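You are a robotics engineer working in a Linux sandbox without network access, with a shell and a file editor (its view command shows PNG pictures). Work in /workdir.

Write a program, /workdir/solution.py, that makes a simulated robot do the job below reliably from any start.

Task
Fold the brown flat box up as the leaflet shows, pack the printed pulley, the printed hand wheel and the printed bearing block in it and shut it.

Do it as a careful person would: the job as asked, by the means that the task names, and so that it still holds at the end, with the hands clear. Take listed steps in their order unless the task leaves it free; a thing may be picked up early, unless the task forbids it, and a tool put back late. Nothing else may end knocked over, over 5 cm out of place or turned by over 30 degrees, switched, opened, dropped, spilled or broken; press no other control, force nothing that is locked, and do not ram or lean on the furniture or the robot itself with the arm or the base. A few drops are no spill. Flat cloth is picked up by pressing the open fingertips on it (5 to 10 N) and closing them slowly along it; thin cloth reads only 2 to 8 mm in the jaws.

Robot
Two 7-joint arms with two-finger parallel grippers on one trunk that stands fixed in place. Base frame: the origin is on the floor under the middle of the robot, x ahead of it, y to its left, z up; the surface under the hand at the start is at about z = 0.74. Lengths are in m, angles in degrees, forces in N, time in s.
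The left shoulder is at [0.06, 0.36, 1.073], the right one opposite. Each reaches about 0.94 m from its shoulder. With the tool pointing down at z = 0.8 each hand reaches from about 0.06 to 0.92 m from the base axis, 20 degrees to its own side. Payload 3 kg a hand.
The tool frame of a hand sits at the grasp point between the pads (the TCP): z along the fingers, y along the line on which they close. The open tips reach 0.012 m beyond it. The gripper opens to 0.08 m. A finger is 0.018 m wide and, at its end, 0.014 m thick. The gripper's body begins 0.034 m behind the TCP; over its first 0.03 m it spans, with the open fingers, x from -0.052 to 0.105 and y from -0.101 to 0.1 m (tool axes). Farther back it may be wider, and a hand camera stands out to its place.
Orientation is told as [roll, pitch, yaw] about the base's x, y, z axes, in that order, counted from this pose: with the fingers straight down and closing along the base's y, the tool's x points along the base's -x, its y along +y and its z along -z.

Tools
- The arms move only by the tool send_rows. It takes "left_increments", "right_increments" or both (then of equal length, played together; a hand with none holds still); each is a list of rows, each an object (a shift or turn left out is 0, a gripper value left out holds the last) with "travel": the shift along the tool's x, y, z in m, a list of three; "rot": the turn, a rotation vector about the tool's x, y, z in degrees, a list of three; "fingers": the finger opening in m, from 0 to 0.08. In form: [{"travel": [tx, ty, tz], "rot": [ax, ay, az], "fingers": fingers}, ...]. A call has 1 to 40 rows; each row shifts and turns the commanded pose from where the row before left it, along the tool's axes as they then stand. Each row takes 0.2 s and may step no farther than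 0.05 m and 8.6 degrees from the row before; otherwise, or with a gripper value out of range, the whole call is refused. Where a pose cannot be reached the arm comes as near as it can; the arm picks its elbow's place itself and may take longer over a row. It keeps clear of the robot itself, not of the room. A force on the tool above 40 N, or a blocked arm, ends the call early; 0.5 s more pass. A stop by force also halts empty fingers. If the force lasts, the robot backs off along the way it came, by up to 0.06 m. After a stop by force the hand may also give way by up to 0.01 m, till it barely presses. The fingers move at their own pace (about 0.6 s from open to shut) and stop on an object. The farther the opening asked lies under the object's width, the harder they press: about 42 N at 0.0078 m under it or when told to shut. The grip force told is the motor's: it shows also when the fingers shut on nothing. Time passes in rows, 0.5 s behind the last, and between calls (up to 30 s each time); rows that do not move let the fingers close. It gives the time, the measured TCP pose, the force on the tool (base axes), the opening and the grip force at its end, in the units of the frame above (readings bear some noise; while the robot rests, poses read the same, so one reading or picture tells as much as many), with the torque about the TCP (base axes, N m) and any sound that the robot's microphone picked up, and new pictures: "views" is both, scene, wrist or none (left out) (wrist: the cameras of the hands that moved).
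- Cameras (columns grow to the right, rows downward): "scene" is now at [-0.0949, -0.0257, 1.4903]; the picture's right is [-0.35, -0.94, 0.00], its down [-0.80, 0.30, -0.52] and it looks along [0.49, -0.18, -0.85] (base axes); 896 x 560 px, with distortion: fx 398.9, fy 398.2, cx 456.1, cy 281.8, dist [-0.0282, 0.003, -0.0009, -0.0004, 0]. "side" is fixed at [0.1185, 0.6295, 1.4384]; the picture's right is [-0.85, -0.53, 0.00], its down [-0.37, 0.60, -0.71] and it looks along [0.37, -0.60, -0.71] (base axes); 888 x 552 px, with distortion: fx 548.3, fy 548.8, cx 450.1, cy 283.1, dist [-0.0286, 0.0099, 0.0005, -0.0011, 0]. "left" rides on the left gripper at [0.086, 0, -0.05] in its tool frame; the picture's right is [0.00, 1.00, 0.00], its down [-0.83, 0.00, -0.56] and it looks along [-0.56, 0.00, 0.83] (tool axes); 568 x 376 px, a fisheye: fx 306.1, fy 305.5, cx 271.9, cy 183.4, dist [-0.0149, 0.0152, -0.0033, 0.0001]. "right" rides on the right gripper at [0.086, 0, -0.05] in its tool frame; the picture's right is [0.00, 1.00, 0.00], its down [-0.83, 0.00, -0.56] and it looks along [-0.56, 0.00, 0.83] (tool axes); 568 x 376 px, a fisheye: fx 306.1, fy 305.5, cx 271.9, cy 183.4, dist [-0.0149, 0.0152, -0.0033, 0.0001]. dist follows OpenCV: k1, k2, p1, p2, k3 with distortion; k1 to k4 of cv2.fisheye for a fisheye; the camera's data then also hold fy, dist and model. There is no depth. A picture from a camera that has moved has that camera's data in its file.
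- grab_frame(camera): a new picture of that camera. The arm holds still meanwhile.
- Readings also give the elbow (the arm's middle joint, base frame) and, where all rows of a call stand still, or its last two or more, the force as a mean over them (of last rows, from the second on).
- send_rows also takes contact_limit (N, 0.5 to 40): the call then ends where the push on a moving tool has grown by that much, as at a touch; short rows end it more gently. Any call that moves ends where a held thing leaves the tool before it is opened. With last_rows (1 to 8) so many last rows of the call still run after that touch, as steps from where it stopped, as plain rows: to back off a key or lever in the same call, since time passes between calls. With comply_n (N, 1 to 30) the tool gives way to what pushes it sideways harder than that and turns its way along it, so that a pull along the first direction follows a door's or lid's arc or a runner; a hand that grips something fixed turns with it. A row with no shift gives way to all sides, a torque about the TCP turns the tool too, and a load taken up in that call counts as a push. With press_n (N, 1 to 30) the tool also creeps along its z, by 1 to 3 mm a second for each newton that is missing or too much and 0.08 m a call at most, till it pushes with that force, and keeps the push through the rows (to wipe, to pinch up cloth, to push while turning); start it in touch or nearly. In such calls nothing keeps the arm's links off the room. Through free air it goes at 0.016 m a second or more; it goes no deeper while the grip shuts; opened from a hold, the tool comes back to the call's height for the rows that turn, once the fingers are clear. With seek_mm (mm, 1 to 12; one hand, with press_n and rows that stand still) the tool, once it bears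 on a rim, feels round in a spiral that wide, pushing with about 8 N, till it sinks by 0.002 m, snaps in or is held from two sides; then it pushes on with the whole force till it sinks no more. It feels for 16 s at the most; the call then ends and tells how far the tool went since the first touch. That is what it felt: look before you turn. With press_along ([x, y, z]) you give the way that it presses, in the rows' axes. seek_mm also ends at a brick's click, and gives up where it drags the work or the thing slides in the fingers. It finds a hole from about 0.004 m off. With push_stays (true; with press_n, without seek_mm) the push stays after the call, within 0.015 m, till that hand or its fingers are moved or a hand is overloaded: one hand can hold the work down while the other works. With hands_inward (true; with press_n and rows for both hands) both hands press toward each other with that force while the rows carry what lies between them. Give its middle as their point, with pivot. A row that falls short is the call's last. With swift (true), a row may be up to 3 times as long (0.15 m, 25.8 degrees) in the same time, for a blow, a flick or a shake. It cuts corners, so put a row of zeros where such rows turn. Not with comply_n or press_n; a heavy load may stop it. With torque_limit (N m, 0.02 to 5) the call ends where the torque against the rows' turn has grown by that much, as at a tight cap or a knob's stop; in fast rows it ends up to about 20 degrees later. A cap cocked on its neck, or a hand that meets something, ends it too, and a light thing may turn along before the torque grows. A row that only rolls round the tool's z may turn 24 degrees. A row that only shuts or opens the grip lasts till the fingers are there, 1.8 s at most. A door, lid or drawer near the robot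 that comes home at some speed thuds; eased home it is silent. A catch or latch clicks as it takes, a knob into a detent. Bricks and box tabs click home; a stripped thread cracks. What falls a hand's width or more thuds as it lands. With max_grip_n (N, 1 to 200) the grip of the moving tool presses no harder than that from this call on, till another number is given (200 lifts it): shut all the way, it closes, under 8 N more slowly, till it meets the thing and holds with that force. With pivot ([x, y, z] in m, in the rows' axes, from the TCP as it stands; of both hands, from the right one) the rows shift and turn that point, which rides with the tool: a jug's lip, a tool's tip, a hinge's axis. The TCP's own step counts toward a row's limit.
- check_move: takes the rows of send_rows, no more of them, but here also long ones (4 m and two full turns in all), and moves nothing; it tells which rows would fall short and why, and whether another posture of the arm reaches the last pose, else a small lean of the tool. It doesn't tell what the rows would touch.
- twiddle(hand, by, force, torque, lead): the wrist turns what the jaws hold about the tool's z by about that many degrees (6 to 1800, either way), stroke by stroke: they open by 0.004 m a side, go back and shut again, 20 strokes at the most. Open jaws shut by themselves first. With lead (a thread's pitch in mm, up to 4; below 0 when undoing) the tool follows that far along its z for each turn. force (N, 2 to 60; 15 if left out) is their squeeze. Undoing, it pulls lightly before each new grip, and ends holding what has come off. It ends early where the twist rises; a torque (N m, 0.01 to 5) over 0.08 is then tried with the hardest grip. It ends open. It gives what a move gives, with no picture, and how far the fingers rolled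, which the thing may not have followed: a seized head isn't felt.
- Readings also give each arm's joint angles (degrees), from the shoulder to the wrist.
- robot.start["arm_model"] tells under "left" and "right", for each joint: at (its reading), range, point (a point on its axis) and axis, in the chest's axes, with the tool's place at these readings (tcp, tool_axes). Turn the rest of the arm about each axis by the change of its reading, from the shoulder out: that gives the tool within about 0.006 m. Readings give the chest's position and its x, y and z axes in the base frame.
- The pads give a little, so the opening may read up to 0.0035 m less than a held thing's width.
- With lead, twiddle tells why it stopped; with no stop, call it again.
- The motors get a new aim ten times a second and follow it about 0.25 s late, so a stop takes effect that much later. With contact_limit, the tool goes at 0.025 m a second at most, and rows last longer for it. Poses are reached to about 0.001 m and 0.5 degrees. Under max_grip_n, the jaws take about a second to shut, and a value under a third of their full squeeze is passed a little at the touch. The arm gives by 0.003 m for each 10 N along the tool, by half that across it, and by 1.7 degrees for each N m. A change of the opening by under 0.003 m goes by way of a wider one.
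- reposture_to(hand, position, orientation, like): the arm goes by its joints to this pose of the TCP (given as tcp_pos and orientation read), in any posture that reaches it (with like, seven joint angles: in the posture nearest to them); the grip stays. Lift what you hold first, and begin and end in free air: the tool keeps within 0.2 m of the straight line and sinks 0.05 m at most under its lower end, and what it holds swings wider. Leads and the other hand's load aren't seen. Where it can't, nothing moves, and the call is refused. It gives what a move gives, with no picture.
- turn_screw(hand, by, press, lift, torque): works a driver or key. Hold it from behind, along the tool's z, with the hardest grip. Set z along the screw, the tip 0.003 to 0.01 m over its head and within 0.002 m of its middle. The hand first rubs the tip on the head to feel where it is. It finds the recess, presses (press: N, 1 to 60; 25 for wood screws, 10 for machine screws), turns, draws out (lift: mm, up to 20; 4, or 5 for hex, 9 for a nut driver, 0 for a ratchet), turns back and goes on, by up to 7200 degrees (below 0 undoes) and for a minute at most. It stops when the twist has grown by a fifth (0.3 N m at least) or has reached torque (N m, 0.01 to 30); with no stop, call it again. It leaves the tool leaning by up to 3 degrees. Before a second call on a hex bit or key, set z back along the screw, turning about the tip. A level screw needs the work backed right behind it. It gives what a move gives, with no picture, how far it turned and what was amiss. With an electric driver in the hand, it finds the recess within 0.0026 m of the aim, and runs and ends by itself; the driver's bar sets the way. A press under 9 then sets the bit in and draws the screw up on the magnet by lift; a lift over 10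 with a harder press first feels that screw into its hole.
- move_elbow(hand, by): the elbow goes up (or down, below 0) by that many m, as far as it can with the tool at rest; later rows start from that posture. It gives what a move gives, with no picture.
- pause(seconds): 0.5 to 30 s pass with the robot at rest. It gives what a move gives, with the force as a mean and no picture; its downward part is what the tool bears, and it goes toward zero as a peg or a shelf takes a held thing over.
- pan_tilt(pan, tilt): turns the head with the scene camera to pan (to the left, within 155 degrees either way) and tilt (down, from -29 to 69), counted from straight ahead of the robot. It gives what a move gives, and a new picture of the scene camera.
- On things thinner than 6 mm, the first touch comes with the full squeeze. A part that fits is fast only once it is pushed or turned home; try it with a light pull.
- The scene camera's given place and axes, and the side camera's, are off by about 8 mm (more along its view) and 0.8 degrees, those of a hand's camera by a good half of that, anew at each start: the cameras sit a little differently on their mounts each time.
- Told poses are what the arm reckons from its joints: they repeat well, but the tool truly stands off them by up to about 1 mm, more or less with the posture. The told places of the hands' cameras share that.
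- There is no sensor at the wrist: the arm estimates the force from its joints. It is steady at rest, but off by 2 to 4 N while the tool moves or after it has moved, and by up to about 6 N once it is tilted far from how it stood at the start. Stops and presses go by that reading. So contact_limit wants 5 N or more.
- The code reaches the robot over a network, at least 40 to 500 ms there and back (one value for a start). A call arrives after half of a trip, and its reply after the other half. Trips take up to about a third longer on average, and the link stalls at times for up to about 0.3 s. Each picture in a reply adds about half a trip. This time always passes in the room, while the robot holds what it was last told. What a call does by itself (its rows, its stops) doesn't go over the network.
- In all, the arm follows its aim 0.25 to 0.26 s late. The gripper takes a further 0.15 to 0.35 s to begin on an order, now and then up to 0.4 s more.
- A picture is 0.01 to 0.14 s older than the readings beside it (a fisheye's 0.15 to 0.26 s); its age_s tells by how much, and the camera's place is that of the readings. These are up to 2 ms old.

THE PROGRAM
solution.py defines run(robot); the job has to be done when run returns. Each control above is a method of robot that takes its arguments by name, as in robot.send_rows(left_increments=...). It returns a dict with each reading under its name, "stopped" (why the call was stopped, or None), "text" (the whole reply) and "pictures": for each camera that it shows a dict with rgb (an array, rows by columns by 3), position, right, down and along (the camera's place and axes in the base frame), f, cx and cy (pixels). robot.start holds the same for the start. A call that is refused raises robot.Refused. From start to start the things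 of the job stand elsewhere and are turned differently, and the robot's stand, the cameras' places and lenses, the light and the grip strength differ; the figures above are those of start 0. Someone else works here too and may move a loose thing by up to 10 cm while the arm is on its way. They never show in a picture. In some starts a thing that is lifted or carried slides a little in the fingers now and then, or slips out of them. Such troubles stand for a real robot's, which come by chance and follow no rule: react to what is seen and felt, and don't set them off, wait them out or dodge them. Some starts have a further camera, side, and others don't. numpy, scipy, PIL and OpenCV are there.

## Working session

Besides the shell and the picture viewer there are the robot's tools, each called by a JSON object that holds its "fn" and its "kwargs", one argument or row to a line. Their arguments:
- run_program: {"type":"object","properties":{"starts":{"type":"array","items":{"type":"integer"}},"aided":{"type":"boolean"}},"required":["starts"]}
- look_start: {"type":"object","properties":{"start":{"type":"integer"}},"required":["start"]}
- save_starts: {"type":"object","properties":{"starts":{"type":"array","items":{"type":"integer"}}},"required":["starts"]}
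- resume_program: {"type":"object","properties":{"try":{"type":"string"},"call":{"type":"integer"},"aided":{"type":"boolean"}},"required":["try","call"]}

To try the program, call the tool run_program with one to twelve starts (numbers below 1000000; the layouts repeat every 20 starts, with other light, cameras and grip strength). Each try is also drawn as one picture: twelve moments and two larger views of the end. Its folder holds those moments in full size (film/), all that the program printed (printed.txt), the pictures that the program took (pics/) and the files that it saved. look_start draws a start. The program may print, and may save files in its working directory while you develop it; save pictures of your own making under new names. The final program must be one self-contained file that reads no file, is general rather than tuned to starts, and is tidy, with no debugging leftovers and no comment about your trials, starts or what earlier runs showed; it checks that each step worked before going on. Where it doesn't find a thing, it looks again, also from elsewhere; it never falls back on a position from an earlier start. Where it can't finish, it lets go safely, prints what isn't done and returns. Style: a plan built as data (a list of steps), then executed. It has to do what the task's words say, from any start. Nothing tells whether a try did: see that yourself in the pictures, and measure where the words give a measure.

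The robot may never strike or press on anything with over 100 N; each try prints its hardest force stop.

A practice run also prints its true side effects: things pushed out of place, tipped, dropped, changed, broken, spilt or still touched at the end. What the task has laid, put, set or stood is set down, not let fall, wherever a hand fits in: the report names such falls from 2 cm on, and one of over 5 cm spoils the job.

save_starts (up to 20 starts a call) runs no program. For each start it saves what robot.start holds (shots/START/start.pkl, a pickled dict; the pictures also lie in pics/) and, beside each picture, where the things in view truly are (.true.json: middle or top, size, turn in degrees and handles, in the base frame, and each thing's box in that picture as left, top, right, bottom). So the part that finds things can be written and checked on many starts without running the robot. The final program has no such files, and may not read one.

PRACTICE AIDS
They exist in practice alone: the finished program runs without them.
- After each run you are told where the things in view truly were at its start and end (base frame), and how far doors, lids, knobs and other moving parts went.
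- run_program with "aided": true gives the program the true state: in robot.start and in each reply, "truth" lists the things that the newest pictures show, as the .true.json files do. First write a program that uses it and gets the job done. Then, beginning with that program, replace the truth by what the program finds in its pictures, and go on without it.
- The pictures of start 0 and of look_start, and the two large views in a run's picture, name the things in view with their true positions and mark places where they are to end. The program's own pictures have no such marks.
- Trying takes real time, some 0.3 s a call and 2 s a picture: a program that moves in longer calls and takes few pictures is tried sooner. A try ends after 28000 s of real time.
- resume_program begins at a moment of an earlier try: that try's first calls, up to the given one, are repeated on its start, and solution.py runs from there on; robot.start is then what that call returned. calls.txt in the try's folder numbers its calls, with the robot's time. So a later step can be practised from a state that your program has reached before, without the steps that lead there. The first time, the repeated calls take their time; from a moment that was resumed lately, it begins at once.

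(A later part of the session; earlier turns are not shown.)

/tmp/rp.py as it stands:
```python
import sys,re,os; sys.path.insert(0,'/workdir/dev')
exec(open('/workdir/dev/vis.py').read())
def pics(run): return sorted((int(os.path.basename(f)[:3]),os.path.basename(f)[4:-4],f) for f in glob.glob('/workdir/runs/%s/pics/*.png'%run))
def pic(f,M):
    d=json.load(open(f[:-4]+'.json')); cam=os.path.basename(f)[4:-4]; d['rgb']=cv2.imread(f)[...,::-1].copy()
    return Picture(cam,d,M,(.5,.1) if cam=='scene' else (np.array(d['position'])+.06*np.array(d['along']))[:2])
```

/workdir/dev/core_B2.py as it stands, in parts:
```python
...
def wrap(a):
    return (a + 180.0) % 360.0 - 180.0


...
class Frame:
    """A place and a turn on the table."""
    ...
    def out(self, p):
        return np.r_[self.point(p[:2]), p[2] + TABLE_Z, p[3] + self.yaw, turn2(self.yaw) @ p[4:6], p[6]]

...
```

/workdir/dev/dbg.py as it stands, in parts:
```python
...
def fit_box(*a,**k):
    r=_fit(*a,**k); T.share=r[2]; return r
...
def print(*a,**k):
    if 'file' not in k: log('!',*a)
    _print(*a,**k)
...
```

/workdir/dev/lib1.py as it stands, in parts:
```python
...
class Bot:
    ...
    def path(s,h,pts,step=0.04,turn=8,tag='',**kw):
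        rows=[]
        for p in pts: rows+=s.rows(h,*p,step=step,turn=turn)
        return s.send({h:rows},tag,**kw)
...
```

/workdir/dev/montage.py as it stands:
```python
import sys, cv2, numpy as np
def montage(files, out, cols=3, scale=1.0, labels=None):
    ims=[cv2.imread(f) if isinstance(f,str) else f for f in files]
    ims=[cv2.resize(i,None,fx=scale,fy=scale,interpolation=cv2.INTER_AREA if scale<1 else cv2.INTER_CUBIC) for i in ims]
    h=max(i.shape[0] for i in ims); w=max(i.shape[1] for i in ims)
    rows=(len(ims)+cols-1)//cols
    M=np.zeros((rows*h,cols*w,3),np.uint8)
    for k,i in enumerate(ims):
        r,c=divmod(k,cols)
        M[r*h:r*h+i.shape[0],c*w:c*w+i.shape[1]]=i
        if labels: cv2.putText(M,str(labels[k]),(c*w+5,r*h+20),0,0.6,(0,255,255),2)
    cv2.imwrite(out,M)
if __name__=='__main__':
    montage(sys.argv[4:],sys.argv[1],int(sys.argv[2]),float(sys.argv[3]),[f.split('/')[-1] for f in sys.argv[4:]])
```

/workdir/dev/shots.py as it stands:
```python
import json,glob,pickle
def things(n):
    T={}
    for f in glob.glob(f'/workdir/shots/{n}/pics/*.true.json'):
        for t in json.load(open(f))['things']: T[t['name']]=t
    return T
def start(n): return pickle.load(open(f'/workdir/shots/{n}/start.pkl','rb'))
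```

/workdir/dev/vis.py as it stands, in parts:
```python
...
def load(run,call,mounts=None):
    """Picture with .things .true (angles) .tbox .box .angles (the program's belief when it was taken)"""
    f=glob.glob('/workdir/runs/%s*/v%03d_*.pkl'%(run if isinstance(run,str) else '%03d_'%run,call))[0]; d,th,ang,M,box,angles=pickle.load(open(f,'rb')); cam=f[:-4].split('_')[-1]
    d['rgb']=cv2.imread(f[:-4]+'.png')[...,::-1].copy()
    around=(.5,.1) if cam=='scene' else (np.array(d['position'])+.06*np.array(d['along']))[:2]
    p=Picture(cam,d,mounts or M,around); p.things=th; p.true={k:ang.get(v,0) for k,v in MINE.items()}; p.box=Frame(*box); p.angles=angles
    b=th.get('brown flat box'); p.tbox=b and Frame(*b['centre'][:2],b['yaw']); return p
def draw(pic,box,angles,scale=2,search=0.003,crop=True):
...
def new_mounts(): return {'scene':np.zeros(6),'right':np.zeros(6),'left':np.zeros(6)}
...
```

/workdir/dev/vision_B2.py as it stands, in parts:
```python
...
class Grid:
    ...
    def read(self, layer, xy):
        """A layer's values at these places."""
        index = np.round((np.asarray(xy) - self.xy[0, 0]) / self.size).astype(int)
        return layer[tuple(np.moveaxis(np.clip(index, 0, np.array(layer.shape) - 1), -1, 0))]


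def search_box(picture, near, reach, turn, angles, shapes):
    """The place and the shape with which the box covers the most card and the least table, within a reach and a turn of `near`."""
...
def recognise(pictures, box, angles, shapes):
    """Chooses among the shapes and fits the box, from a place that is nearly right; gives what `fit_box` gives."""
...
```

View /tmp/m.png

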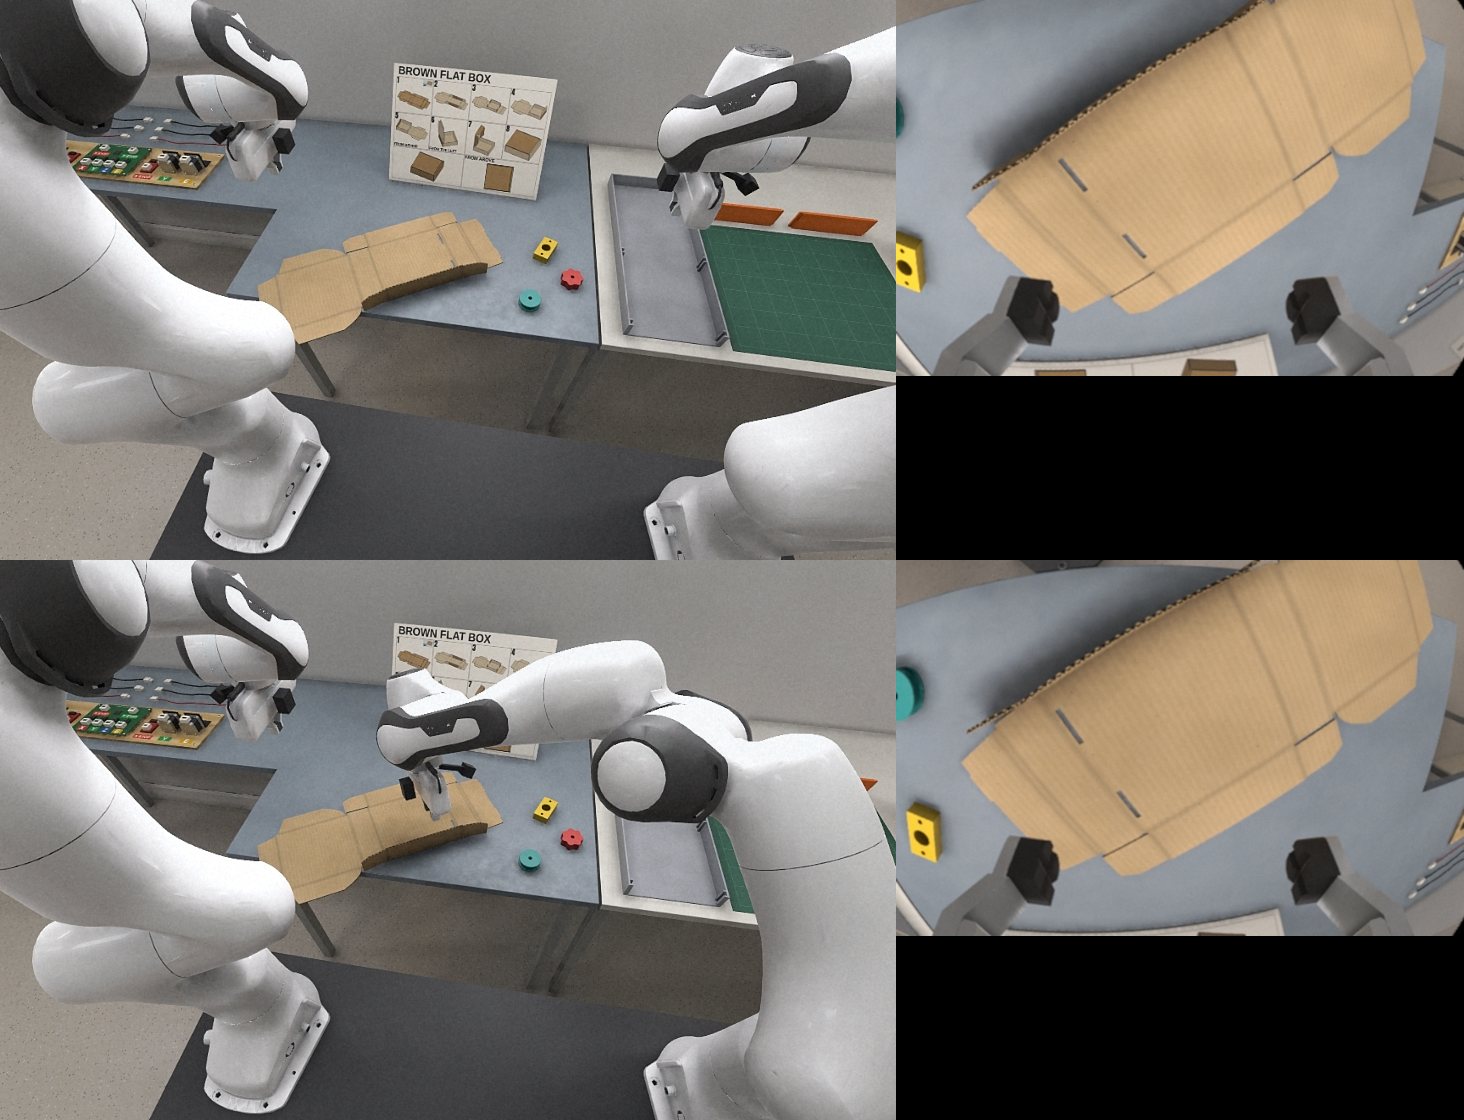

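```bash
cd /workdir && cat > /tmp/rp3.py <<'P'
exec(open('/tmp/rp.py').read())
P={n:f for n,c,f in pics('068_start275')}; M=new_mounts()
def scan(sc,near,reach,turn,A,shapes,cal=False):
    box,shape=search_box(sc,near,reach,turn,A,shapes); print('  search',box.xy.round(3),box.yaw,shape)
    box,_,_=fit_box([sc],box,{**A,**shape},dict.fromkeys(shape,12),cal,(0.03,0.02,0.012,0.006))
    return recognise([sc],box,A,shapes)
sc=pic(P[6],M); box,_,sh=scan(sc,Frame(.55,.1,0),.5,180,{},[{}],True)
box,_,sh=fit_box([sc]+[pic(P[n],M) for n in(10,13,17)],box,{},{},True); print(box.xy,box.yaw,sh)
A={}; ims=[]
for s,r in((71,74),(88,91),(104,107),(120,123),(135,138),(149,152)):
    shapes=[{'near side':a} for a in sorted({85,*range(0,111,10)},key=lambda a:abs(a-85))] if s==71 else [{}]
    sc,ri=pic(P[s],M),pic(P[r],M); b,an,sh=scan(sc,box,.15,25,A,shapes); print(s,b.xy.round(3),round(b.yaw,1),an,sh)
    box,A,sh=recognise([sc,ri],b,A,shapes); print('   ',box.xy.round(3),round(box.yaw,1),A,sh)
    if s in(71,88): ims+=[draw(sc,box,A,3),draw(ri,box,A,1,crop=False)]
H=376; ims=[cv2.resize(i,None,fx=H/i.shape[0],fy=H/i.shape[0])[:H] for i in ims]; rows=[np.hstack(ims[:2]),np.hstack(ims[2:])]; W=min(r.shape[1] for r in rows)
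cv2.imwrite('/tmp/a.png',np.vstack([r[:,:W] for r in rows]))
P
python3 /tmp/rp3.py; cat dev/dbg.py; sed -n 1,35p runs/068_start275/calls.txt
```

```text
  search [0.556 0.208] 30.0 {}
[0.52673344 0.2199935 ] 28.889827404399785 0.8779239766081871
  search [0.527 0.22 ] 28.889827404399785 {'near side': 110}
71 [0.526 0.219] 30.9 {'near side': np.float64(80.85967754040453)} 0.8454746136865342
    [0.526 0.219] 30.9 {'near side': np.float64(109.7900064490088)} 0.8656126482213439
  search [0.508 0.201] 30.89619401931466 {}
88 [0.503 0.202] 28.6 {'near side': np.float64(109.87760540087261)} 0.851508120649652
    [0.502 0.202] 28.7 {'near side': np.float64(109.64979777400843)} 0.7747747747747747
  search [0.502 0.202] 28.671476013141206 {}
104 [0.503 0.202] 28.7 {'near side': np.float64(109.74415688105971)} 0.8449074074074074
    [0.503 0.202] 28.7 {'near side': np.float64(109.49041545694097)} 0.7736093143596378
  search [0.503 0.202] 28.67889429942186 {}
120 [0.503 0.202] 28.6 {'near side': np.float64(109.54245123325832)} 0.8387096774193549
    [0.502 0.202] 28.7 {'near side': np.float64(109.2527200566196)} 0.7729032258064517
  search [0.502 0.202] 28.66405050238846 {}
135 [0.502 0.202] 28.7 {'near side': np.float64(109.30633313755374)} 0.8371559633027523
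    [0.502 0.202] 28.7 {'near side': np.float64(109.16269197254573)} 0.7800776196636481
  search [0.502 0.202] 28.665451570898384 {}
149 [0.502 0.202] 28.7 {'near side': np.float64(109.2372383746415)} 0.8410138248847926
    [0.502 0.202] 28.7 {'near side': np.float64(108.9606767985551)} 0.7689345314505777

# ---- development add-on
import pickle, json, sys
LOG=open('log.txt','a'); ST=open('state.jsonl','a'); TXT=open('text.txt','a')
def log(*a): print(*a,file=LOG,flush=True)
def f4(v): return '['+' '.join('%.1f'%(x*1000) for x in v)+']'
def f1(v): return '['+' '.join('%.0f'%x for x in v)+']'
SHORT={'right side':'Rs','left side':'Ls','right back ear':'Rbe','left back ear':'Lbe','right front ear':'Rfe','left front ear':'Lfe','front wall':'fw','wall top':'top','inner wall':'in','back wall':'bw','lid':'lid','lid flap':'flap','right lid wing':'Rw','left lid wing':'Lw'}
MINE={'far side':'Rs','near side':'Ls','far back ear':'Rbe','near back ear':'Lbe','far front ear':'Rfe','near front ear':'Lfe','front':'fw','top':'top','inner':'in','back':'bw','lid':'lid','flap':'flap','far wing':'Rw','near wing':'Lw'}
class Truth:
    def __init__(s): s.ang={}; s.things={}; s.shown={}; s.n=0; s.calls=0; s.job=None; s.part=None; s.pics=[]; s.share=0
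    def take(s,r):
        for t in r.get('truth') or []:
            n=t['name']; s.things[n]=t
            if n.startswith('brown flat box ') and 'now' in t: s.ang[SHORT[n[15:]]]=t['now']
    def news(s,fr):
        A=dict(s.ang)
        if 'brown flat box' in s.things:
            b=s.things['brown flat box']; A['box']='%s y%.0f t%s'%(f1(np.r_[fr.local(b['centre'][:2]),b['centre'][2]-.741]*1000),b['yaw']-fr.yaw,b['tilt'])
        if s.part in s.things: t=s.things[s.part]; A['part']='%s t%s'%(f1(np.r_[fr.local(t['centre'][:2]),t['centre'][2]-.74]*1000),t['tilt'])
        out=[]
        for k,v in sorted(A.items()):
            o=s.shown.get(k,0.0)
            if (v!=o) if isinstance(v,str) else abs(v-o)>0.7: out.append('%s=%s'%(k,v if isinstance(v,str) else '%.0f'%v)); s.shown[k]=v
        return ' '.join(out)
T=Truth()
class Spy:
    def __init__(s,r):
        global STATE
        s._r=r; s.start=r.start; s.Refused=r.Refused; T.take(r.start)
        if r.start['clock']>1: _,T.calls,STATE=min(STATES,key=lambda x:abs(x[0]-r.start['clock'])); log('resumed',T.calls,r.start['clock'])
    def __getattr__(s,k):
        f=getattr(s._r,k)
        def g(**kw):
            r=f(**kw); T.calls+=1; T.take(r); print('--',T.calls,k,'\n'+r['text'],file=TXT,flush=True)
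            return r
        return g
def report(arms,fr,hands,tag=''):
    known=('clock','left_','right_','chest','head','left joints','right joints','stops so far','the force on the tool changed by as much')
    extra=[l[:130] for l in arms.last['text'].split('\n') if l and not l.startswith(known)]
    s=''
    for h in hands:
        m=fr.into(arms.measured(h)); e=m-fr.into(arms.aim[h]); F=arms.force(h); F=np.r_[F[:2]@turn2(fr.yaw),F[2]]
        s+=' %s%s e%s F%s'%(h[0].upper(),f4(m[:3]),f4(e[:3]),f1(F))+(' w%.1f'%(m[6]*1000) if m[6]>0.001 else '')+('/%.0f'%arms.last[h+'_grasp_force'] if m[6]>.001 and arms.last[h+'_grasp_force']>4 else '')+(' rot%s'%f1(e[3:6]) if abs(e[3:6]).max()>1.5 else '')
    log('  c%d t%.0f'%(T.calls,arms.last['clock']),tag+s,'STOP' if arms.last['stopped'] else '',*extra,'|',T.news(fr))
_move=Arms.move
def move(self,ways,*a,**k):
    r=_move(self,ways,*a,**k); f=sys._getframe(1)
    while f.f_code.co_name in('go','approach','lower'): f=f.f_back
    report(self,T.job.box,ways,f.f_code.co_name); return r
Arms.move=move
_pause=Arms.pause
def pause(self,seconds):
    _pause(self,seconds)
    if seconds>1: report(self,T.job.box,[],'pause')
Arms.pause=pause
_picture=Eyes.picture
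def picture(self,camera):
    p=_picture(self,camera); name='v%03d_%s'%(T.calls,camera); T.pics.append(name)
    cv2.imwrite(name+'.png',p.data['rgb'][...,::-1])
    pickle.dump(({k:v for k,v in p.data.items() if k!='rgb'},T.things,T.ang,{k:v.copy() for k,v in self.mounts.items()},[*self.box.xy,self.box.yaw],self.angles),open(name+'.pkl','wb')); return p
Eyes.picture=picture
_fit=fit_box
def fit_box(*a,**k):
    r=_fit(*a,**k); T.share=r[2]; return r
def state(job,number):
    print(json.dumps(dict(call=T.calls,number=number,box=[*job.box.xy,job.box.yaw],angles=job.angles,mounts={k:v.tolist() for k,v in job.mounts.items()},aim={k:v.tolist() for k,v in job.arms.aim.items()},clicks=job.arms.clicks,curled=job.curled,stage=job.stage,goals=[[*g.xy,g.yaw] for g in job.goals],head=job.head)),file=ST,flush=True)
_attempt=attempt
def attempt(job,step,*tasks):
    task=tasks[-1]
    if task is step.action: state(job,ALL.index(step)); log('>c%d t%.0f'%(T.calls,job.arms.last['clock']),step.name,'J1',f1([job.arms.joints(h)[0] for h in HANDS])); T.pics=[]
    T.part='printed '+task[1] if 'pack' in step.name else None
    r=_attempt(job,step,*tasks)
    if task is step.check:
        b=T.things.get('brown flat box'); o='(%.3f %.3f %.0f)'%(*job.box.xy,job.box.yaw)
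        if b: o+=' err%s %.1f'%(f1(job.box.local(b['centre'][:2])*1000),b['yaw']-job.box.yaw)
        focus=[MINE[k] for k in task[1:2] if k in MINE]
        o+=' '+' '.join('%s=%.0f/%.0f'%(MINE[k],v,T.ang.get(MINE[k],-99)) for k,v in job.angles.items() if MINE[k] in focus or abs(v-T.ang.get(MINE[k],v))>5 or not b)
        if 'pack' in step.name:
            t=T.things.get('printed '+task[1]); p=job.table.parts.get(task[1]); o+=' part %s true %s'%(p and f1(job.box.local(p.xy)*1000),t and f1(np.r_[job.box.local(t['centre'][:2]),t['centre'][2]-.74]*1000))
        log('<','ok' if r else 'FAIL',step.name,'sh%.2f'%T.share,o)
    return r
_print=print
def print(*a,**k):
    if 'file' not in k: log('!',*a)
    _print(*a,**k)
_init=Job.__init__
def init(self,robot):
    _init(self,robot); T.job=self
    if 'STATE' in globals():
        self.box=Frame(*STATE['box']); self.angles=STATE['angles']; self.mounts.update({k:np.array(v) for k,v in STATE['mounts'].items()})
        self.arms.clicks=STATE['clicks']; self.curled=STATE.get('curled',STATE['angles'].get('inner',0)>20)
        self.stage=STATE.get('stage'); self.goals=[Frame(*g) for g in STATE.get('goals',[])]; self.head=tuple(STATE.get('head') or HEAD_AIMS[0])
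        if STATE['call']!=T.calls: return
        self.arms.aim={k:np.array(v) for k,v in STATE['aim'].items()}
        self.scene=self.picture('scene'); self.table=Table(self.scene,self.box,self.angles)
Job.__init__=init
ALL=list(PLAN); _run=run
def run(robot):
    robot=Spy(robot); PLAN[:]=ALL[(lambda S:S.get('number',0)+(S.get('number',0)>3 and 'stage' not in S))(globals().get('STATE',{})):globals().get('UNTIL',99)]
    _run(robot)
1 3.2 s send_rows
2 5.6 s reposture_to
3 6.9 s reposture_to
4 8.0 s pan_tilt
5 8.1 s grab_frame
6 12.4 s send_rows
7 13.4 s pause
8 13.5 s grab_frame
9 16.9 s send_rows
10 18.0 s pause
11 18.1 s grab_frame
12 21.5 s send_rows
13 22.6 s pause
14 22.6 s grab_frame
15 26.0 s send_rows
16 27.5 s reposture_to
17 27.5 s grab_frame
18 32.6 s send_rows
19 32.6 s grab_frame
20 33.5 s send_rows
21 35.0 s send_rows
22 35.8 s send_rows
23 36.6 s send_rows
24 37.6 s send_rows
25 39.1 s send_rows
26 40.3 s send_rows
27 41.1 s send_rows
28 42.2 s send_rows
29 43.4 s send_rows
30 44.8 s send_rows
31 45.9 s send_rows
32 46.9 s send_rows
33 51.4 s send_rows
34 52.4 s send_rows
35 53.6 s send_rows
```

View /tmp/a.png

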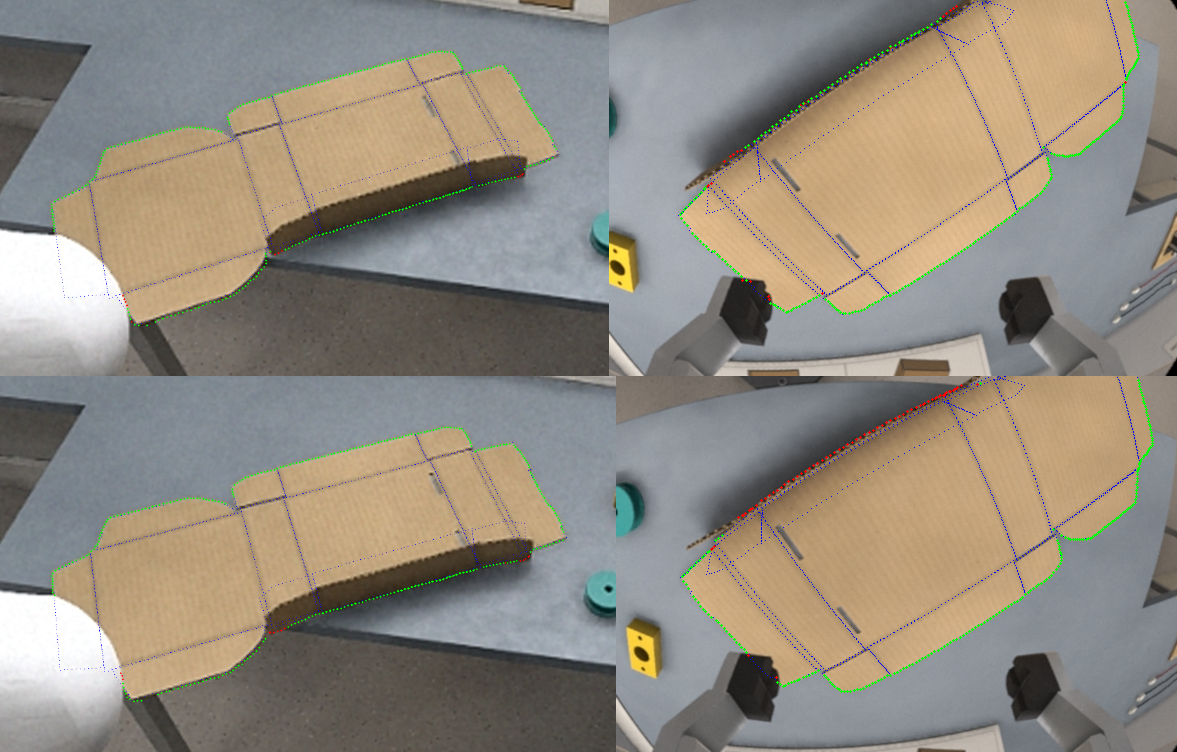

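```bash
cd /workdir; cat dev/t_look.py; ls -t /tmp/*.py | head; python3 - <<'P'
import glob,re,collections
D=collections.defaultdict(list)
for f in sorted(glob.glob('runs/0[56]*/log.txt')):
    for l in open(f):
        m=re.match(r'< (ok|FAIL) fold the (.*?) (up|in) sh',l)
        if m:
            key={'near side':'Ls','far side':'Rs','near front ear':'Lfe','far front ear':'Rfe','near back ear':'Lbe','far back ear':'Rbe','far wing':'Rw','near wing':'Lw','flap':'flap'}[m.group(2)]
            k=re.search(r'\b%s=(-?\d+)/(-?\d+)'%key,l)
            if k: D[key].append((int(k.group(1)),int(k.group(2))))
for k,v in D.items():
    print(k,len(v),'true',sorted(collections.Counter(t for _,t in v).items()),'\n    fit',sorted(collections.Counter(t for t,_ in v).items()))
P
```

```text
"""replays the look after each step on saved pictures: t_look.py RUN..."""
exec(open('/workdir/dev/vis.py').read())
from multiprocessing import Pool
cv2.setNumThreads(1)
rolled=[{'front': f, 'top': 90, 'inner': 90} for f in (90, 80, 70)]+[{'front': f, 'top': t, 'inner': i} for t, i in ((50, 0), (25, 0),(0,0), (50, 40)) for f in range(90, -1, -10)]
def shapes_for(name):
    m=re.search(r'fold the (.*) (up|in)$',name)
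    if m: least={'side':76,'ear':68,'wing':83,'flap':52}[m.group(1).split()[-1]]; return [{m.group(1): a} for a in sorted(range(0,111,10),key=lambda a:abs(a-least-10))]
    if 'raise the front' in name: return [{'front': f, 'top': t} for t in (0, 25, 50) for f in range(60, -1, -10)]
    if 'roll' in name: return rolled
    if 'shut' in name: return [{'back': 90, 'lid': a, 'flap': 90} for a in (90, 85, 80, 70, 60, 45, 30, 15)]+[{'back': b, 'lid': a} for b in range(80, -1, -10) for a in (60, 45, 30, 15, 0)]
    return [{}]
def one(d):
    run=d.split('/')[-1]; rng=np.random.default_rng(0); E=[]; L=open(d+'/log.txt').read()
    steps=[(int(m.group(1)),m.group(2)) for m in re.finditer(r'^>c(\d+) t\d+ (.*) J1',L,re.M)]+[(9999,'')]
    sc,rc=(sorted(int(f.split('/v')[-1][:3]) for f in glob.glob(d+'/v*_%s.pkl'%c)) for c in('scene','right'))
    for (c,name),(c2,_) in zip(steps[1:],steps[2:]):
        r=[x for x in rc if c<x<=c2][-1:] if 'pack' not in name else []
        k=[x for x in sc if c<x<=(r[0] if r else c2)]
        if not k: continue
        p=load(run,k[-1]); t=p.tbox; sh=shapes_for(name)
        if not t: continue
        a=rng.uniform(0,360); near=Frame(*(t.xy+rng.uniform(0,.11)*np.array([cosd(a),sind(a)])),t.yaw+rng.uniform(-20,20)); t0=time.time()
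        box,shape=search_box(p,near,.15,25,p.angles,sh)
        box,_,_=fit_box([p],box,{**p.angles,**shape},{n:12 for n in shape},searches=(.03,0.02,0.012,0.006))
        box,ang,share=recognise([p],box,p.angles,sh); s1=share
        if r: box,ang,share=recognise([p,load(run,r[0],p.mounts)],box,p.angles,sh)
        e=t.local(box.xy)*1000; E.append((*e,box.yaw-t.yaw,share,time.time()-t0))
        bad=max([abs(ang[n]-p.true[n])-5*('ear' in n) for n in shape]+[0])
        if np.abs(e).max()>4 or abs(box.yaw-t.yaw)>1.2 or min(s1,share)<.62 or bad>6: print(run,k[-1],name[:24],e.round(),round(box.yaw-t.yaw,1),round(s1,2),round(share,2),{n:(round(ang[n]),round(p.true[n])) for n in shape},flush=True)
    return E
E=np.array(sum(Pool(6).map(one,[d for run in sys.argv[1:] for d in sorted(glob.glob('/workdir/runs/%s*'%run))]),[]))
print(len(E),'median',np.median(np.abs(E),0).round(2),'max',np.abs(E).max(0).round(2))
/tmp/rp3.py
/tmp/rp6.py
/tmp/rp5.py
/tmp/rp4.py
/tmp/rp2.py
/tmp/rp.py
/tmp/head.py
/tmp/e3.py
/tmp/t129.py
/tmp/t128.py
Rw 49 true [(92, 7), (93, 31), (94, 11)] 
    fit [(92, 2), (93, 16), (94, 27), (95, 4)]
Lw 50 true [(37, 1), (91, 2), (92, 17), (93, 18), (94, 11), (95, 1)] 
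    fit [(36, 1), (91, 4), (92, 7), (93, 10), (94, 3), (97, 1), (98, 2), (99, 3), (100, 2), (101, 1), (102, 5), (103, 6), (104, 3), (105, 1), (106, 1)]
flap 49 true [(64, 17), (65, 29), (66, 3)] 
    fit [(63, 4), (64, 16), (65, 21), (66, 8)]
Ls 56 true [(9, 1), (22, 1), (82, 11), (83, 6), (84, 29), (85, 7), (86, 1)] 
    fit [(7, 1), (17, 1), (82, 4), (83, 11), (84, 16), (85, 20), (86, 2), (91, 1)]
Rs 56 true [(0, 2), (82, 10), (83, 12), (84, 23), (85, 9)] 
    fit [(0, 2), (82, 1), (83, 7), (84, 13), (85, 25), (86, 8)]
Lfe 54 true [(87, 1), (88, 37), (89, 14), (90, 2)] 
    fit [(74, 1), (79, 3), (80, 4), (81, 10), (90, 2), (91, 15), (92, 19)]
Rfe 54 true [(88, 45), (89, 9)] 
    fit [(82, 1), (83, 1), (86, 1), (87, 4), (88, 1), (89, 14), (90, 18), (91, 9), (92, 5)]
Lbe 63 true [(-6, 5), (-1, 1), (88, 55), (89, 2)] 
    fit [(-6, 5), (-1, 1), (10, 5), (80, 8), (81, 5), (82, 1), (89, 2), (90, 20), (91, 12), (92, 4)]
Rbe 52 true [(88, 30), (89, 22)] 
    fit [(88, 3), (89, 11), (90, 25), (91, 12), (92, 1)]
```

```bash
cd /workdir && grep -n "self.angles" dev/steps.py | cut -c1-190; grep -n "self.look(" dev/steps.py | cut -c1-190
```

```text
220:        self.angles, self.mounts = {}, {camera: np.zeros(6) for camera in MOUNT_SPREAD}
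265:            box, shape = search_box(self.scene, near, reach, turn, self.angles, shapes)
266:            box, _, _ = fit_box([self.scene], box, {**self.angles, **shape}, dict.fromkeys(shape, 12), calibrate, (0.03, 0.02, 0.012, 0.006))
267:            box, angles, share = recognise([self.scene], box, self.angles, shapes)
298:            box, angles, share = recognise(pictures, box, self.angles, shapes)
301:        self.box, self.angles, self.lost = box, angles, False
308:        return self.angles[name] >= least
358:        goal, angle = self.place_for(stage), self.angles['near side']
365:                                 for rim in folded(Frame(*place), self.angles).values()]))
408:        if self.angles.get(where + ' side', 0) < 25:
414:        sx, sy, side, top = ACROSS[where], ALONG[end], self.angles[where + ' side'], 152
427:        start = max(0, self.angles.get(f'{where} {end} ear', 0))
465:        start, hook = min(30, self.angles['front'] - 15), roller(-0.165, 0.068, 40, 0.05)
516:        return self.angles['front'] > 22
524:        return self.angles['front'] > 82 and self.angles['top'] + self.angles.get('inner', 0) > 145
528:        hold, start = pose(0, -0.087, 0.08, 90, (0, -20)), self.angles.get('back', 0) + 0.8 * self.angles.get('lid', 0) - 1
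563:        return least < self.angles['back'] + 0.8 * self.angles['lid'] < most
587:        card = np.vstack([rim[0] for rim in folded(self.box, self.angles).values()])
692:               for a in np.linspace(self.angles['back'] + 12, 0, 8)]
703:        if self.angles.get('far wing', 0) < 25:
710:        wing, flat = Panel((-WING_X, 0.212), (-1, 0), WING_L, 90), self.angles.get('near wing', 0) < 25
723:        flat = self.angles.get('flap', 0) < 25
736:        return 180 - self.angles.get('back', 0) - self.angles.get('lid', 0)
743:            return flap_grip(a, 90 - self.angles['flap'] - 0.72 * a, jaws, up)
756:        if opening > 40 and self.angles['lid'] > 30:
807:        return self.angles['back'] > 80 and self.opening() < 4
306:        self.look([{name: a} for a in sorted({usual, *range(0, 111, 10)}, key=lambda a: abs(a - usual))],
354:            self.look()
378:        self.look()
386:                self.look(at=None)
515:        self.look([{'front': f, 'top': t} for t in (0, 25, 50) for f in range(60, -1, -10)], at=-0.12)
519:        self.look([{'front': f, 'top': 90, 'inner': 90} for f in (90, 80, 70)]
562:        self.look([{'back': b, 'lid': 0} for b in range(0, 61, 4)], at=0.18)
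672:        self.look(at=None)
805:        self.look([{'back': 90, 'lid': a, 'flap': 90} for a in (90, 85, 80, 70, 60, 45, 30, 15)]
```

```bash
cd /workdir && cat /tmp/rp6.py; echo ----; cat /tmp/rp5.py; nproc
```

```text
exec(open('/tmp/rp2.py').read().split("A={'near side'")[0])
A={'near side':81.3}
for s,r,b in((87,90,Frame(.462,.222,0)),(137,140,Frame(.457,.223,4.1)),(169,172,Frame(.456,.221,4)),(201,204,Frame(.456,.219,4))):
    ps=[pic(P[s],M),pic(P[r],M)]; cards=[p.cardness() for p in ps]
    sc=lambda a:sum((p.cover(folded(b,{**A,'far side':a}))*c).sum() for p,c in zip(ps,cards))
    S={a:sc(a) for a in (0,5,10,20,70,75,80,82,84,85,86,88,90,95)}; m=max(S.values()); print(s,' '.join('%d:%.0f'%(a,v-m) for a,v in S.items()))
    for step in (10,):
        shapes=[{'far side':a} for a in sorted({85,*range(0,111,10)},key=lambda a:abs(a-85))]
        t=time.time(); bb,an,sh=scan(ps[0],b,.15,25,A,shapes); bb,an,sh=recognise(ps,bb,A,shapes); print('   step',step,round(an['far side']),round(sh,3),'%.1fs'%(time.time()-t))
----
import sys,re,os; sys.path.insert(0,'/workdir/dev')
exec(open('/workdir/dev/vis.py').read())
from multiprocessing import Pool
USUAL={'side':(85,76),'ear':(88,65),'wing':(92,83),'flap':(64,52)}
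def look(sc,ri,near,A,name,step):
    usual=USUAL[name.split()[-1]][0]; shapes=[{name:a} for a in sorted({usual,*range(0,111,10)},key=lambda a:abs(a-usual))]
    box,shape=search_box(sc,near,.15,25,A,shapes)
    box,_,_=fit_box([sc],box,{**A,**shape},dict.fromkeys(shape,12),False,(0.03,0.02,0.012,0.006))
    box,_,s1=recognise([sc],box,A,shapes); box,an,s2=recognise([sc,ri],box,A,shapes); return an[name],min(s1,s2)
def one(d):
    run=os.path.basename(d); log=open(d+'/log.txt').read(); out=[]
    num=lambda k:sorted(int(re.findall(r'v(\d+)_',f)[-1]) for f in glob.glob(d+'/v*_%s.png'%k)); S,R=num('scene'),num('right')
    steps=[(int(c),n) for c,n in re.findall(r'^>c(\d+) t\d+ (.*) J1',log,re.M)]
    for (c,n),(c2,_) in zip(steps,steps[1:]):
        m=re.match(r'fold the (.*) (up|in)$',n)
        if not m: continue
        name=m.group(1)
        for end,tag in((c2,'after'),(c,'before')):
            r=max(x for x in R if x<=end); s=max(x for x in S if x<r)
            if r-s>5 or (tag=='before' and name=='near side'): continue
            sc,ri=load(run,s),load(run,r); A=dict(load(run,min(x for x in S if x>c)).angles); t=ri.true[name] if tag=='after' else 0
            if tag=='before' and A.get(name,0)>10: continue
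            out.append((run[-3:],name,tag,t,*look(sc,ri,ri.tbox or ri.box,A,name,10)*2))
    return out
with Pool(4) as P: O=sum(P.map(one,sorted(glob.glob('/workdir/runs/064_*'))+sorted(glob.glob('/workdir/runs/057_*'))),[])
print(len(O))
for tag in('after','before'):
    for kind in USUAL:
        X=np.array([o[3:] for o in O if o[2]==tag and o[1].endswith(kind)])
        print(tag,kind,len(X),'err10 %.1f/%.1f'%(np.median(abs(X[:,1]-X[:,0])),abs(X[:,1]-X[:,0]).max()),'err4 %.1f/%.1f'%(np.median(abs(X[:,3]-X[:,0])),abs(X[:,3]-X[:,0]).max()),'minshare %.2f %.2f'%(X[:,2].min(),X[:,4].min()))
for o in O:
    if max(abs(o[4]-o[3]),abs(o[6]-o[3]))>8: print(o[:3],np.round(o[3:],2))
2
```

```bash
cd /workdir && cat > /tmp/rp7.py <<'P'
exec(open('/tmp/rp.py').read())
from multiprocessing import Pool
cv2.setNumThreads(1)
def scan(sc,near,reach,turn,A,shapes,cal=False):
    box,shape=search_box(sc,near,reach,turn,A,shapes)
    box,_,_=fit_box([sc],box,{**A,**shape},dict.fromkeys(shape,12),cal,(0.03,0.02,0.012,0.006))
    return recognise([sc],box,A,shapes)
def one(d):
    run=os.path.basename(d); L=[x for x in pics(run) if x[0]>0]; M=new_mounts()
    R=[x for x in L if x[1]=='right']; before=lambda n:[x for x in L if x[1]=='scene' and x[0]<n][-1][2]
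    sc=pic(before(R[0][0]),M); box,_,sh=scan(sc,Frame(.55,.1,0),.5,180,{},[{}],True); box.yaw=wrap(box.yaw)
    box,_,sh=fit_box([sc]+[pic(x[2],M) for x in R[:3]],box,{},{},True)
    sc,ri=pic(before(R[3][0]),M),pic(R[3][2],M); out=[]
    for cands in (sorted({85,*range(0,111,10)},key=lambda a:abs(a-85)),[85,*range(80,-1,-10)]):
        shapes=[{'near side':a} for a in cands]
        b,an,sh=scan(sc,box,.15,25,{},shapes); b,an,sh=recognise([sc,ri],b,{},shapes); out.append('%.0f/%.2f'%(an['near side'],sh))
    print(run,'yaw %.0f'%box.yaw,*out,flush=True)
with Pool(2) as P: P.map(one,sorted(glob.glob('/workdir/runs/06[78]_*'))+sorted(glob.glob('/workdir/runs/059_*')),1)
P
time python3 /tmp/rp7.py
```

```text
067_start243 yaw 6 85/0.90 85/0.90
067_start241 yaw 33 83/0.95 83/0.95
067_start245 yaw 6 84/0.98 84/0.98
067_start246 yaw 23 82/0.93 82/0.93
067_start247 yaw 2 85/0.90 85/0.90
067_start250 yaw -20 84/0.95 84/0.95
067_start252 yaw 11 85/0.92 85/0.92
067_start253 yaw -14 84/0.93 84/0.93
067_start255 yaw 29 81/0.94 81/0.94
067_start257 yaw -6 2/0.88 2/0.88
067_start259 yaw 5 84/0.96 84/0.96
067_start260 yaw 2 84/0.97 84/0.97
068_start242 yaw 25 84/0.94 84/0.94
068_start244 yaw -8 85/0.93 85/0.93
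068_start248 yaw -4 85/0.97 85/0.97
068_start249 yaw 10 84/0.95 84/0.95
068_start251 yaw 24 84/0.94 84/0.94
068_start254 yaw 19 82/0.96 82/0.96
068_start256 yaw -8 85/0.97 85/0.97
068_start258 yaw 6 84/0.89 84/0.89
068_start267 yaw 2 85/0.89 85/0.89
068_start270 yaw -20 83/0.95 83/0.95
068_start275 yaw 29 110/0.87 84/0.82
068_start278 yaw 7 87/0.83 87/0.83
059_start220 yaw 2 84/0.98 84/0.98
059_start221 yaw 33 84/0.94 84/0.94
059_start222 yaw 24 82/0.94 82/0.94
059_start223 yaw 6 84/0.92 84/0.92
059_start225 yaw 6 83/0.97 83/0.97
059_start226 yaw 23 83/0.92 83/0.92
059_start227 yaw 2 85/0.86 85/0.86
059_start232 yaw 12 84/0.90 84/0.90
059_start233 yaw -14 85/0.95 85/0.95
059_start236 yaw -8 85/0.93 85/0.93
059_start237 yaw -6 1/0.91 1/0.91
059_start240 yaw 2 85/0.92 85/0.92
real	0m22.309s
user	0m42.798s
sys	0m0.272s
```

```bash
cd /workdir && cat > /tmp/rp8.py <<'P'
import sys,re,os; sys.path.insert(0,'/workdir/dev')
exec(open('/workdir/dev/vis.py').read())
from multiprocessing import Pool
cv2.setNumThreads(1)
USUAL={'side':(85,76),'ear':(88,65),'wing':(93,83),'flap':(65,52)}
def look(sc,ri,near,A,name,new):
    usual=USUAL[name.split()[-1]][0]; shapes=[{name:a} for a in ([usual,*range(usual//10*10,-1,-10)] if new else sorted({usual,*range(0,111,10)},key=lambda a:abs(a-usual)))]
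    box,shape=search_box(sc,near,.15,25,A,shapes)
    box,_,_=fit_box([sc],box,{**A,**shape},dict.fromkeys(shape,12),False,(0.03,0.02,0.012,0.006))
    box,_,s1=recognise([sc],box,A,shapes); box,an,s2=recognise([sc,ri],box,A,shapes); return an[name],min(s1,s2)
def one(d):
    run=os.path.basename(d); log=open(d+'/log.txt').read(); out=[]
    num=lambda k:sorted(int(re.findall(r'v(\d+)_',f)[-1]) for f in glob.glob(d+'/v*_%s.png'%k)); S,R=num('scene'),num('right')
    steps=[(int(c),n) for c,n in re.findall(r'^>c(\d+) t\d+ (.*) J1',log,re.M)]
    for (c,n),(c2,_) in zip(steps,steps[1:]):
        m=re.match(r'fold the (.*) (up|in)$',n)
        if not m: continue
        name=m.group(1)
        for end,tag in((c2,'after'),(c,'before')):
            r=max(x for x in R if x<=end); s=max(x for x in S if x<r)
            if r-s>5 or (tag=='before' and name=='near side'): continue
            sc,ri=load(run,s),load(run,r); A=dict(load(run,min(x for x in S if x>c)).angles); t=ri.true[name] if tag=='after' else 0
            if tag=='before' and A.get(name,0)>10: continue
            out.append((run[-3:],name,tag,t,*look(sc,ri,ri.tbox or ri.box,A,name,0),*look(sc,ri,ri.tbox or ri.box,A,name,1)))
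    return out
with Pool(2) as P: O=sum(P.map(one,sorted(glob.glob('/workdir/runs/064_*')),1),[])
print(len(O))
for tag in('after','before'):
    for kind in USUAL:
        X=np.array([o[3:] for o in O if o[2]==tag and o[1].endswith(kind)])
        print(tag,kind,len(X),'old %.1f/%.1f'%(np.median(abs(X[:,1]-X[:,0])),abs(X[:,1]-X[:,0]).max()),'new %.1f/%.1f'%(np.median(abs(X[:,3]-X[:,0])),abs(X[:,3]-X[:,0]).max()),'minshare %.2f %.2f'%(X[:,2].min(),X[:,4].min()))
for o in O:
    if max(abs(o[4]-o[3]),abs(o[6]-o[3]))>7: print(o[:3],np.round(o[3:],2))
P
time python3 /tmp/rp8.py
```

```text
196
after side 26 old 0.7/1.6 new 0.7/1.6 minshare 0.83 0.83
after ear 48 old 1.4/6.3 new 1.4/6.3 minshare 0.90 0.90
after wing 20 old 0.4/1.5 new 0.4/1.5 minshare 0.94 0.94
after flap 10 old 0.5/1.2 new 0.5/1.2 minshare 0.96 0.96
before side 14 old 0.3/1.0 new 0.3/1.0 minshare 0.84 0.84
before ear 48 old 1.2/88.0 new 1.2/7.3 minshare 0.89 0.89
before wing 20 old 0.9/3.6 new 0.9/3.6 minshare 0.94 0.94
before flap 10 old 0.8/11.8 new 0.7/11.8 minshare 0.80 0.80
('123', 'near front ear', 'before') [ 0.   -7.3   0.92 -7.3   0.92]
('123', 'near back ear', 'before') [ 0.   88.    0.95 -5.45  0.97]
('126', 'far front ear', 'before') [ 0.   -7.24  0.97 -7.24  0.97]
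('126', 'far back ear', 'before') [ 0.   -7.33  0.95 -7.33  0.95]
('131', 'flap', 'before') [  0.   -11.75   0.8  -11.75   0.8 ]
real	1m35.974s
user	3m5.646s
sys	0m0.660s
```

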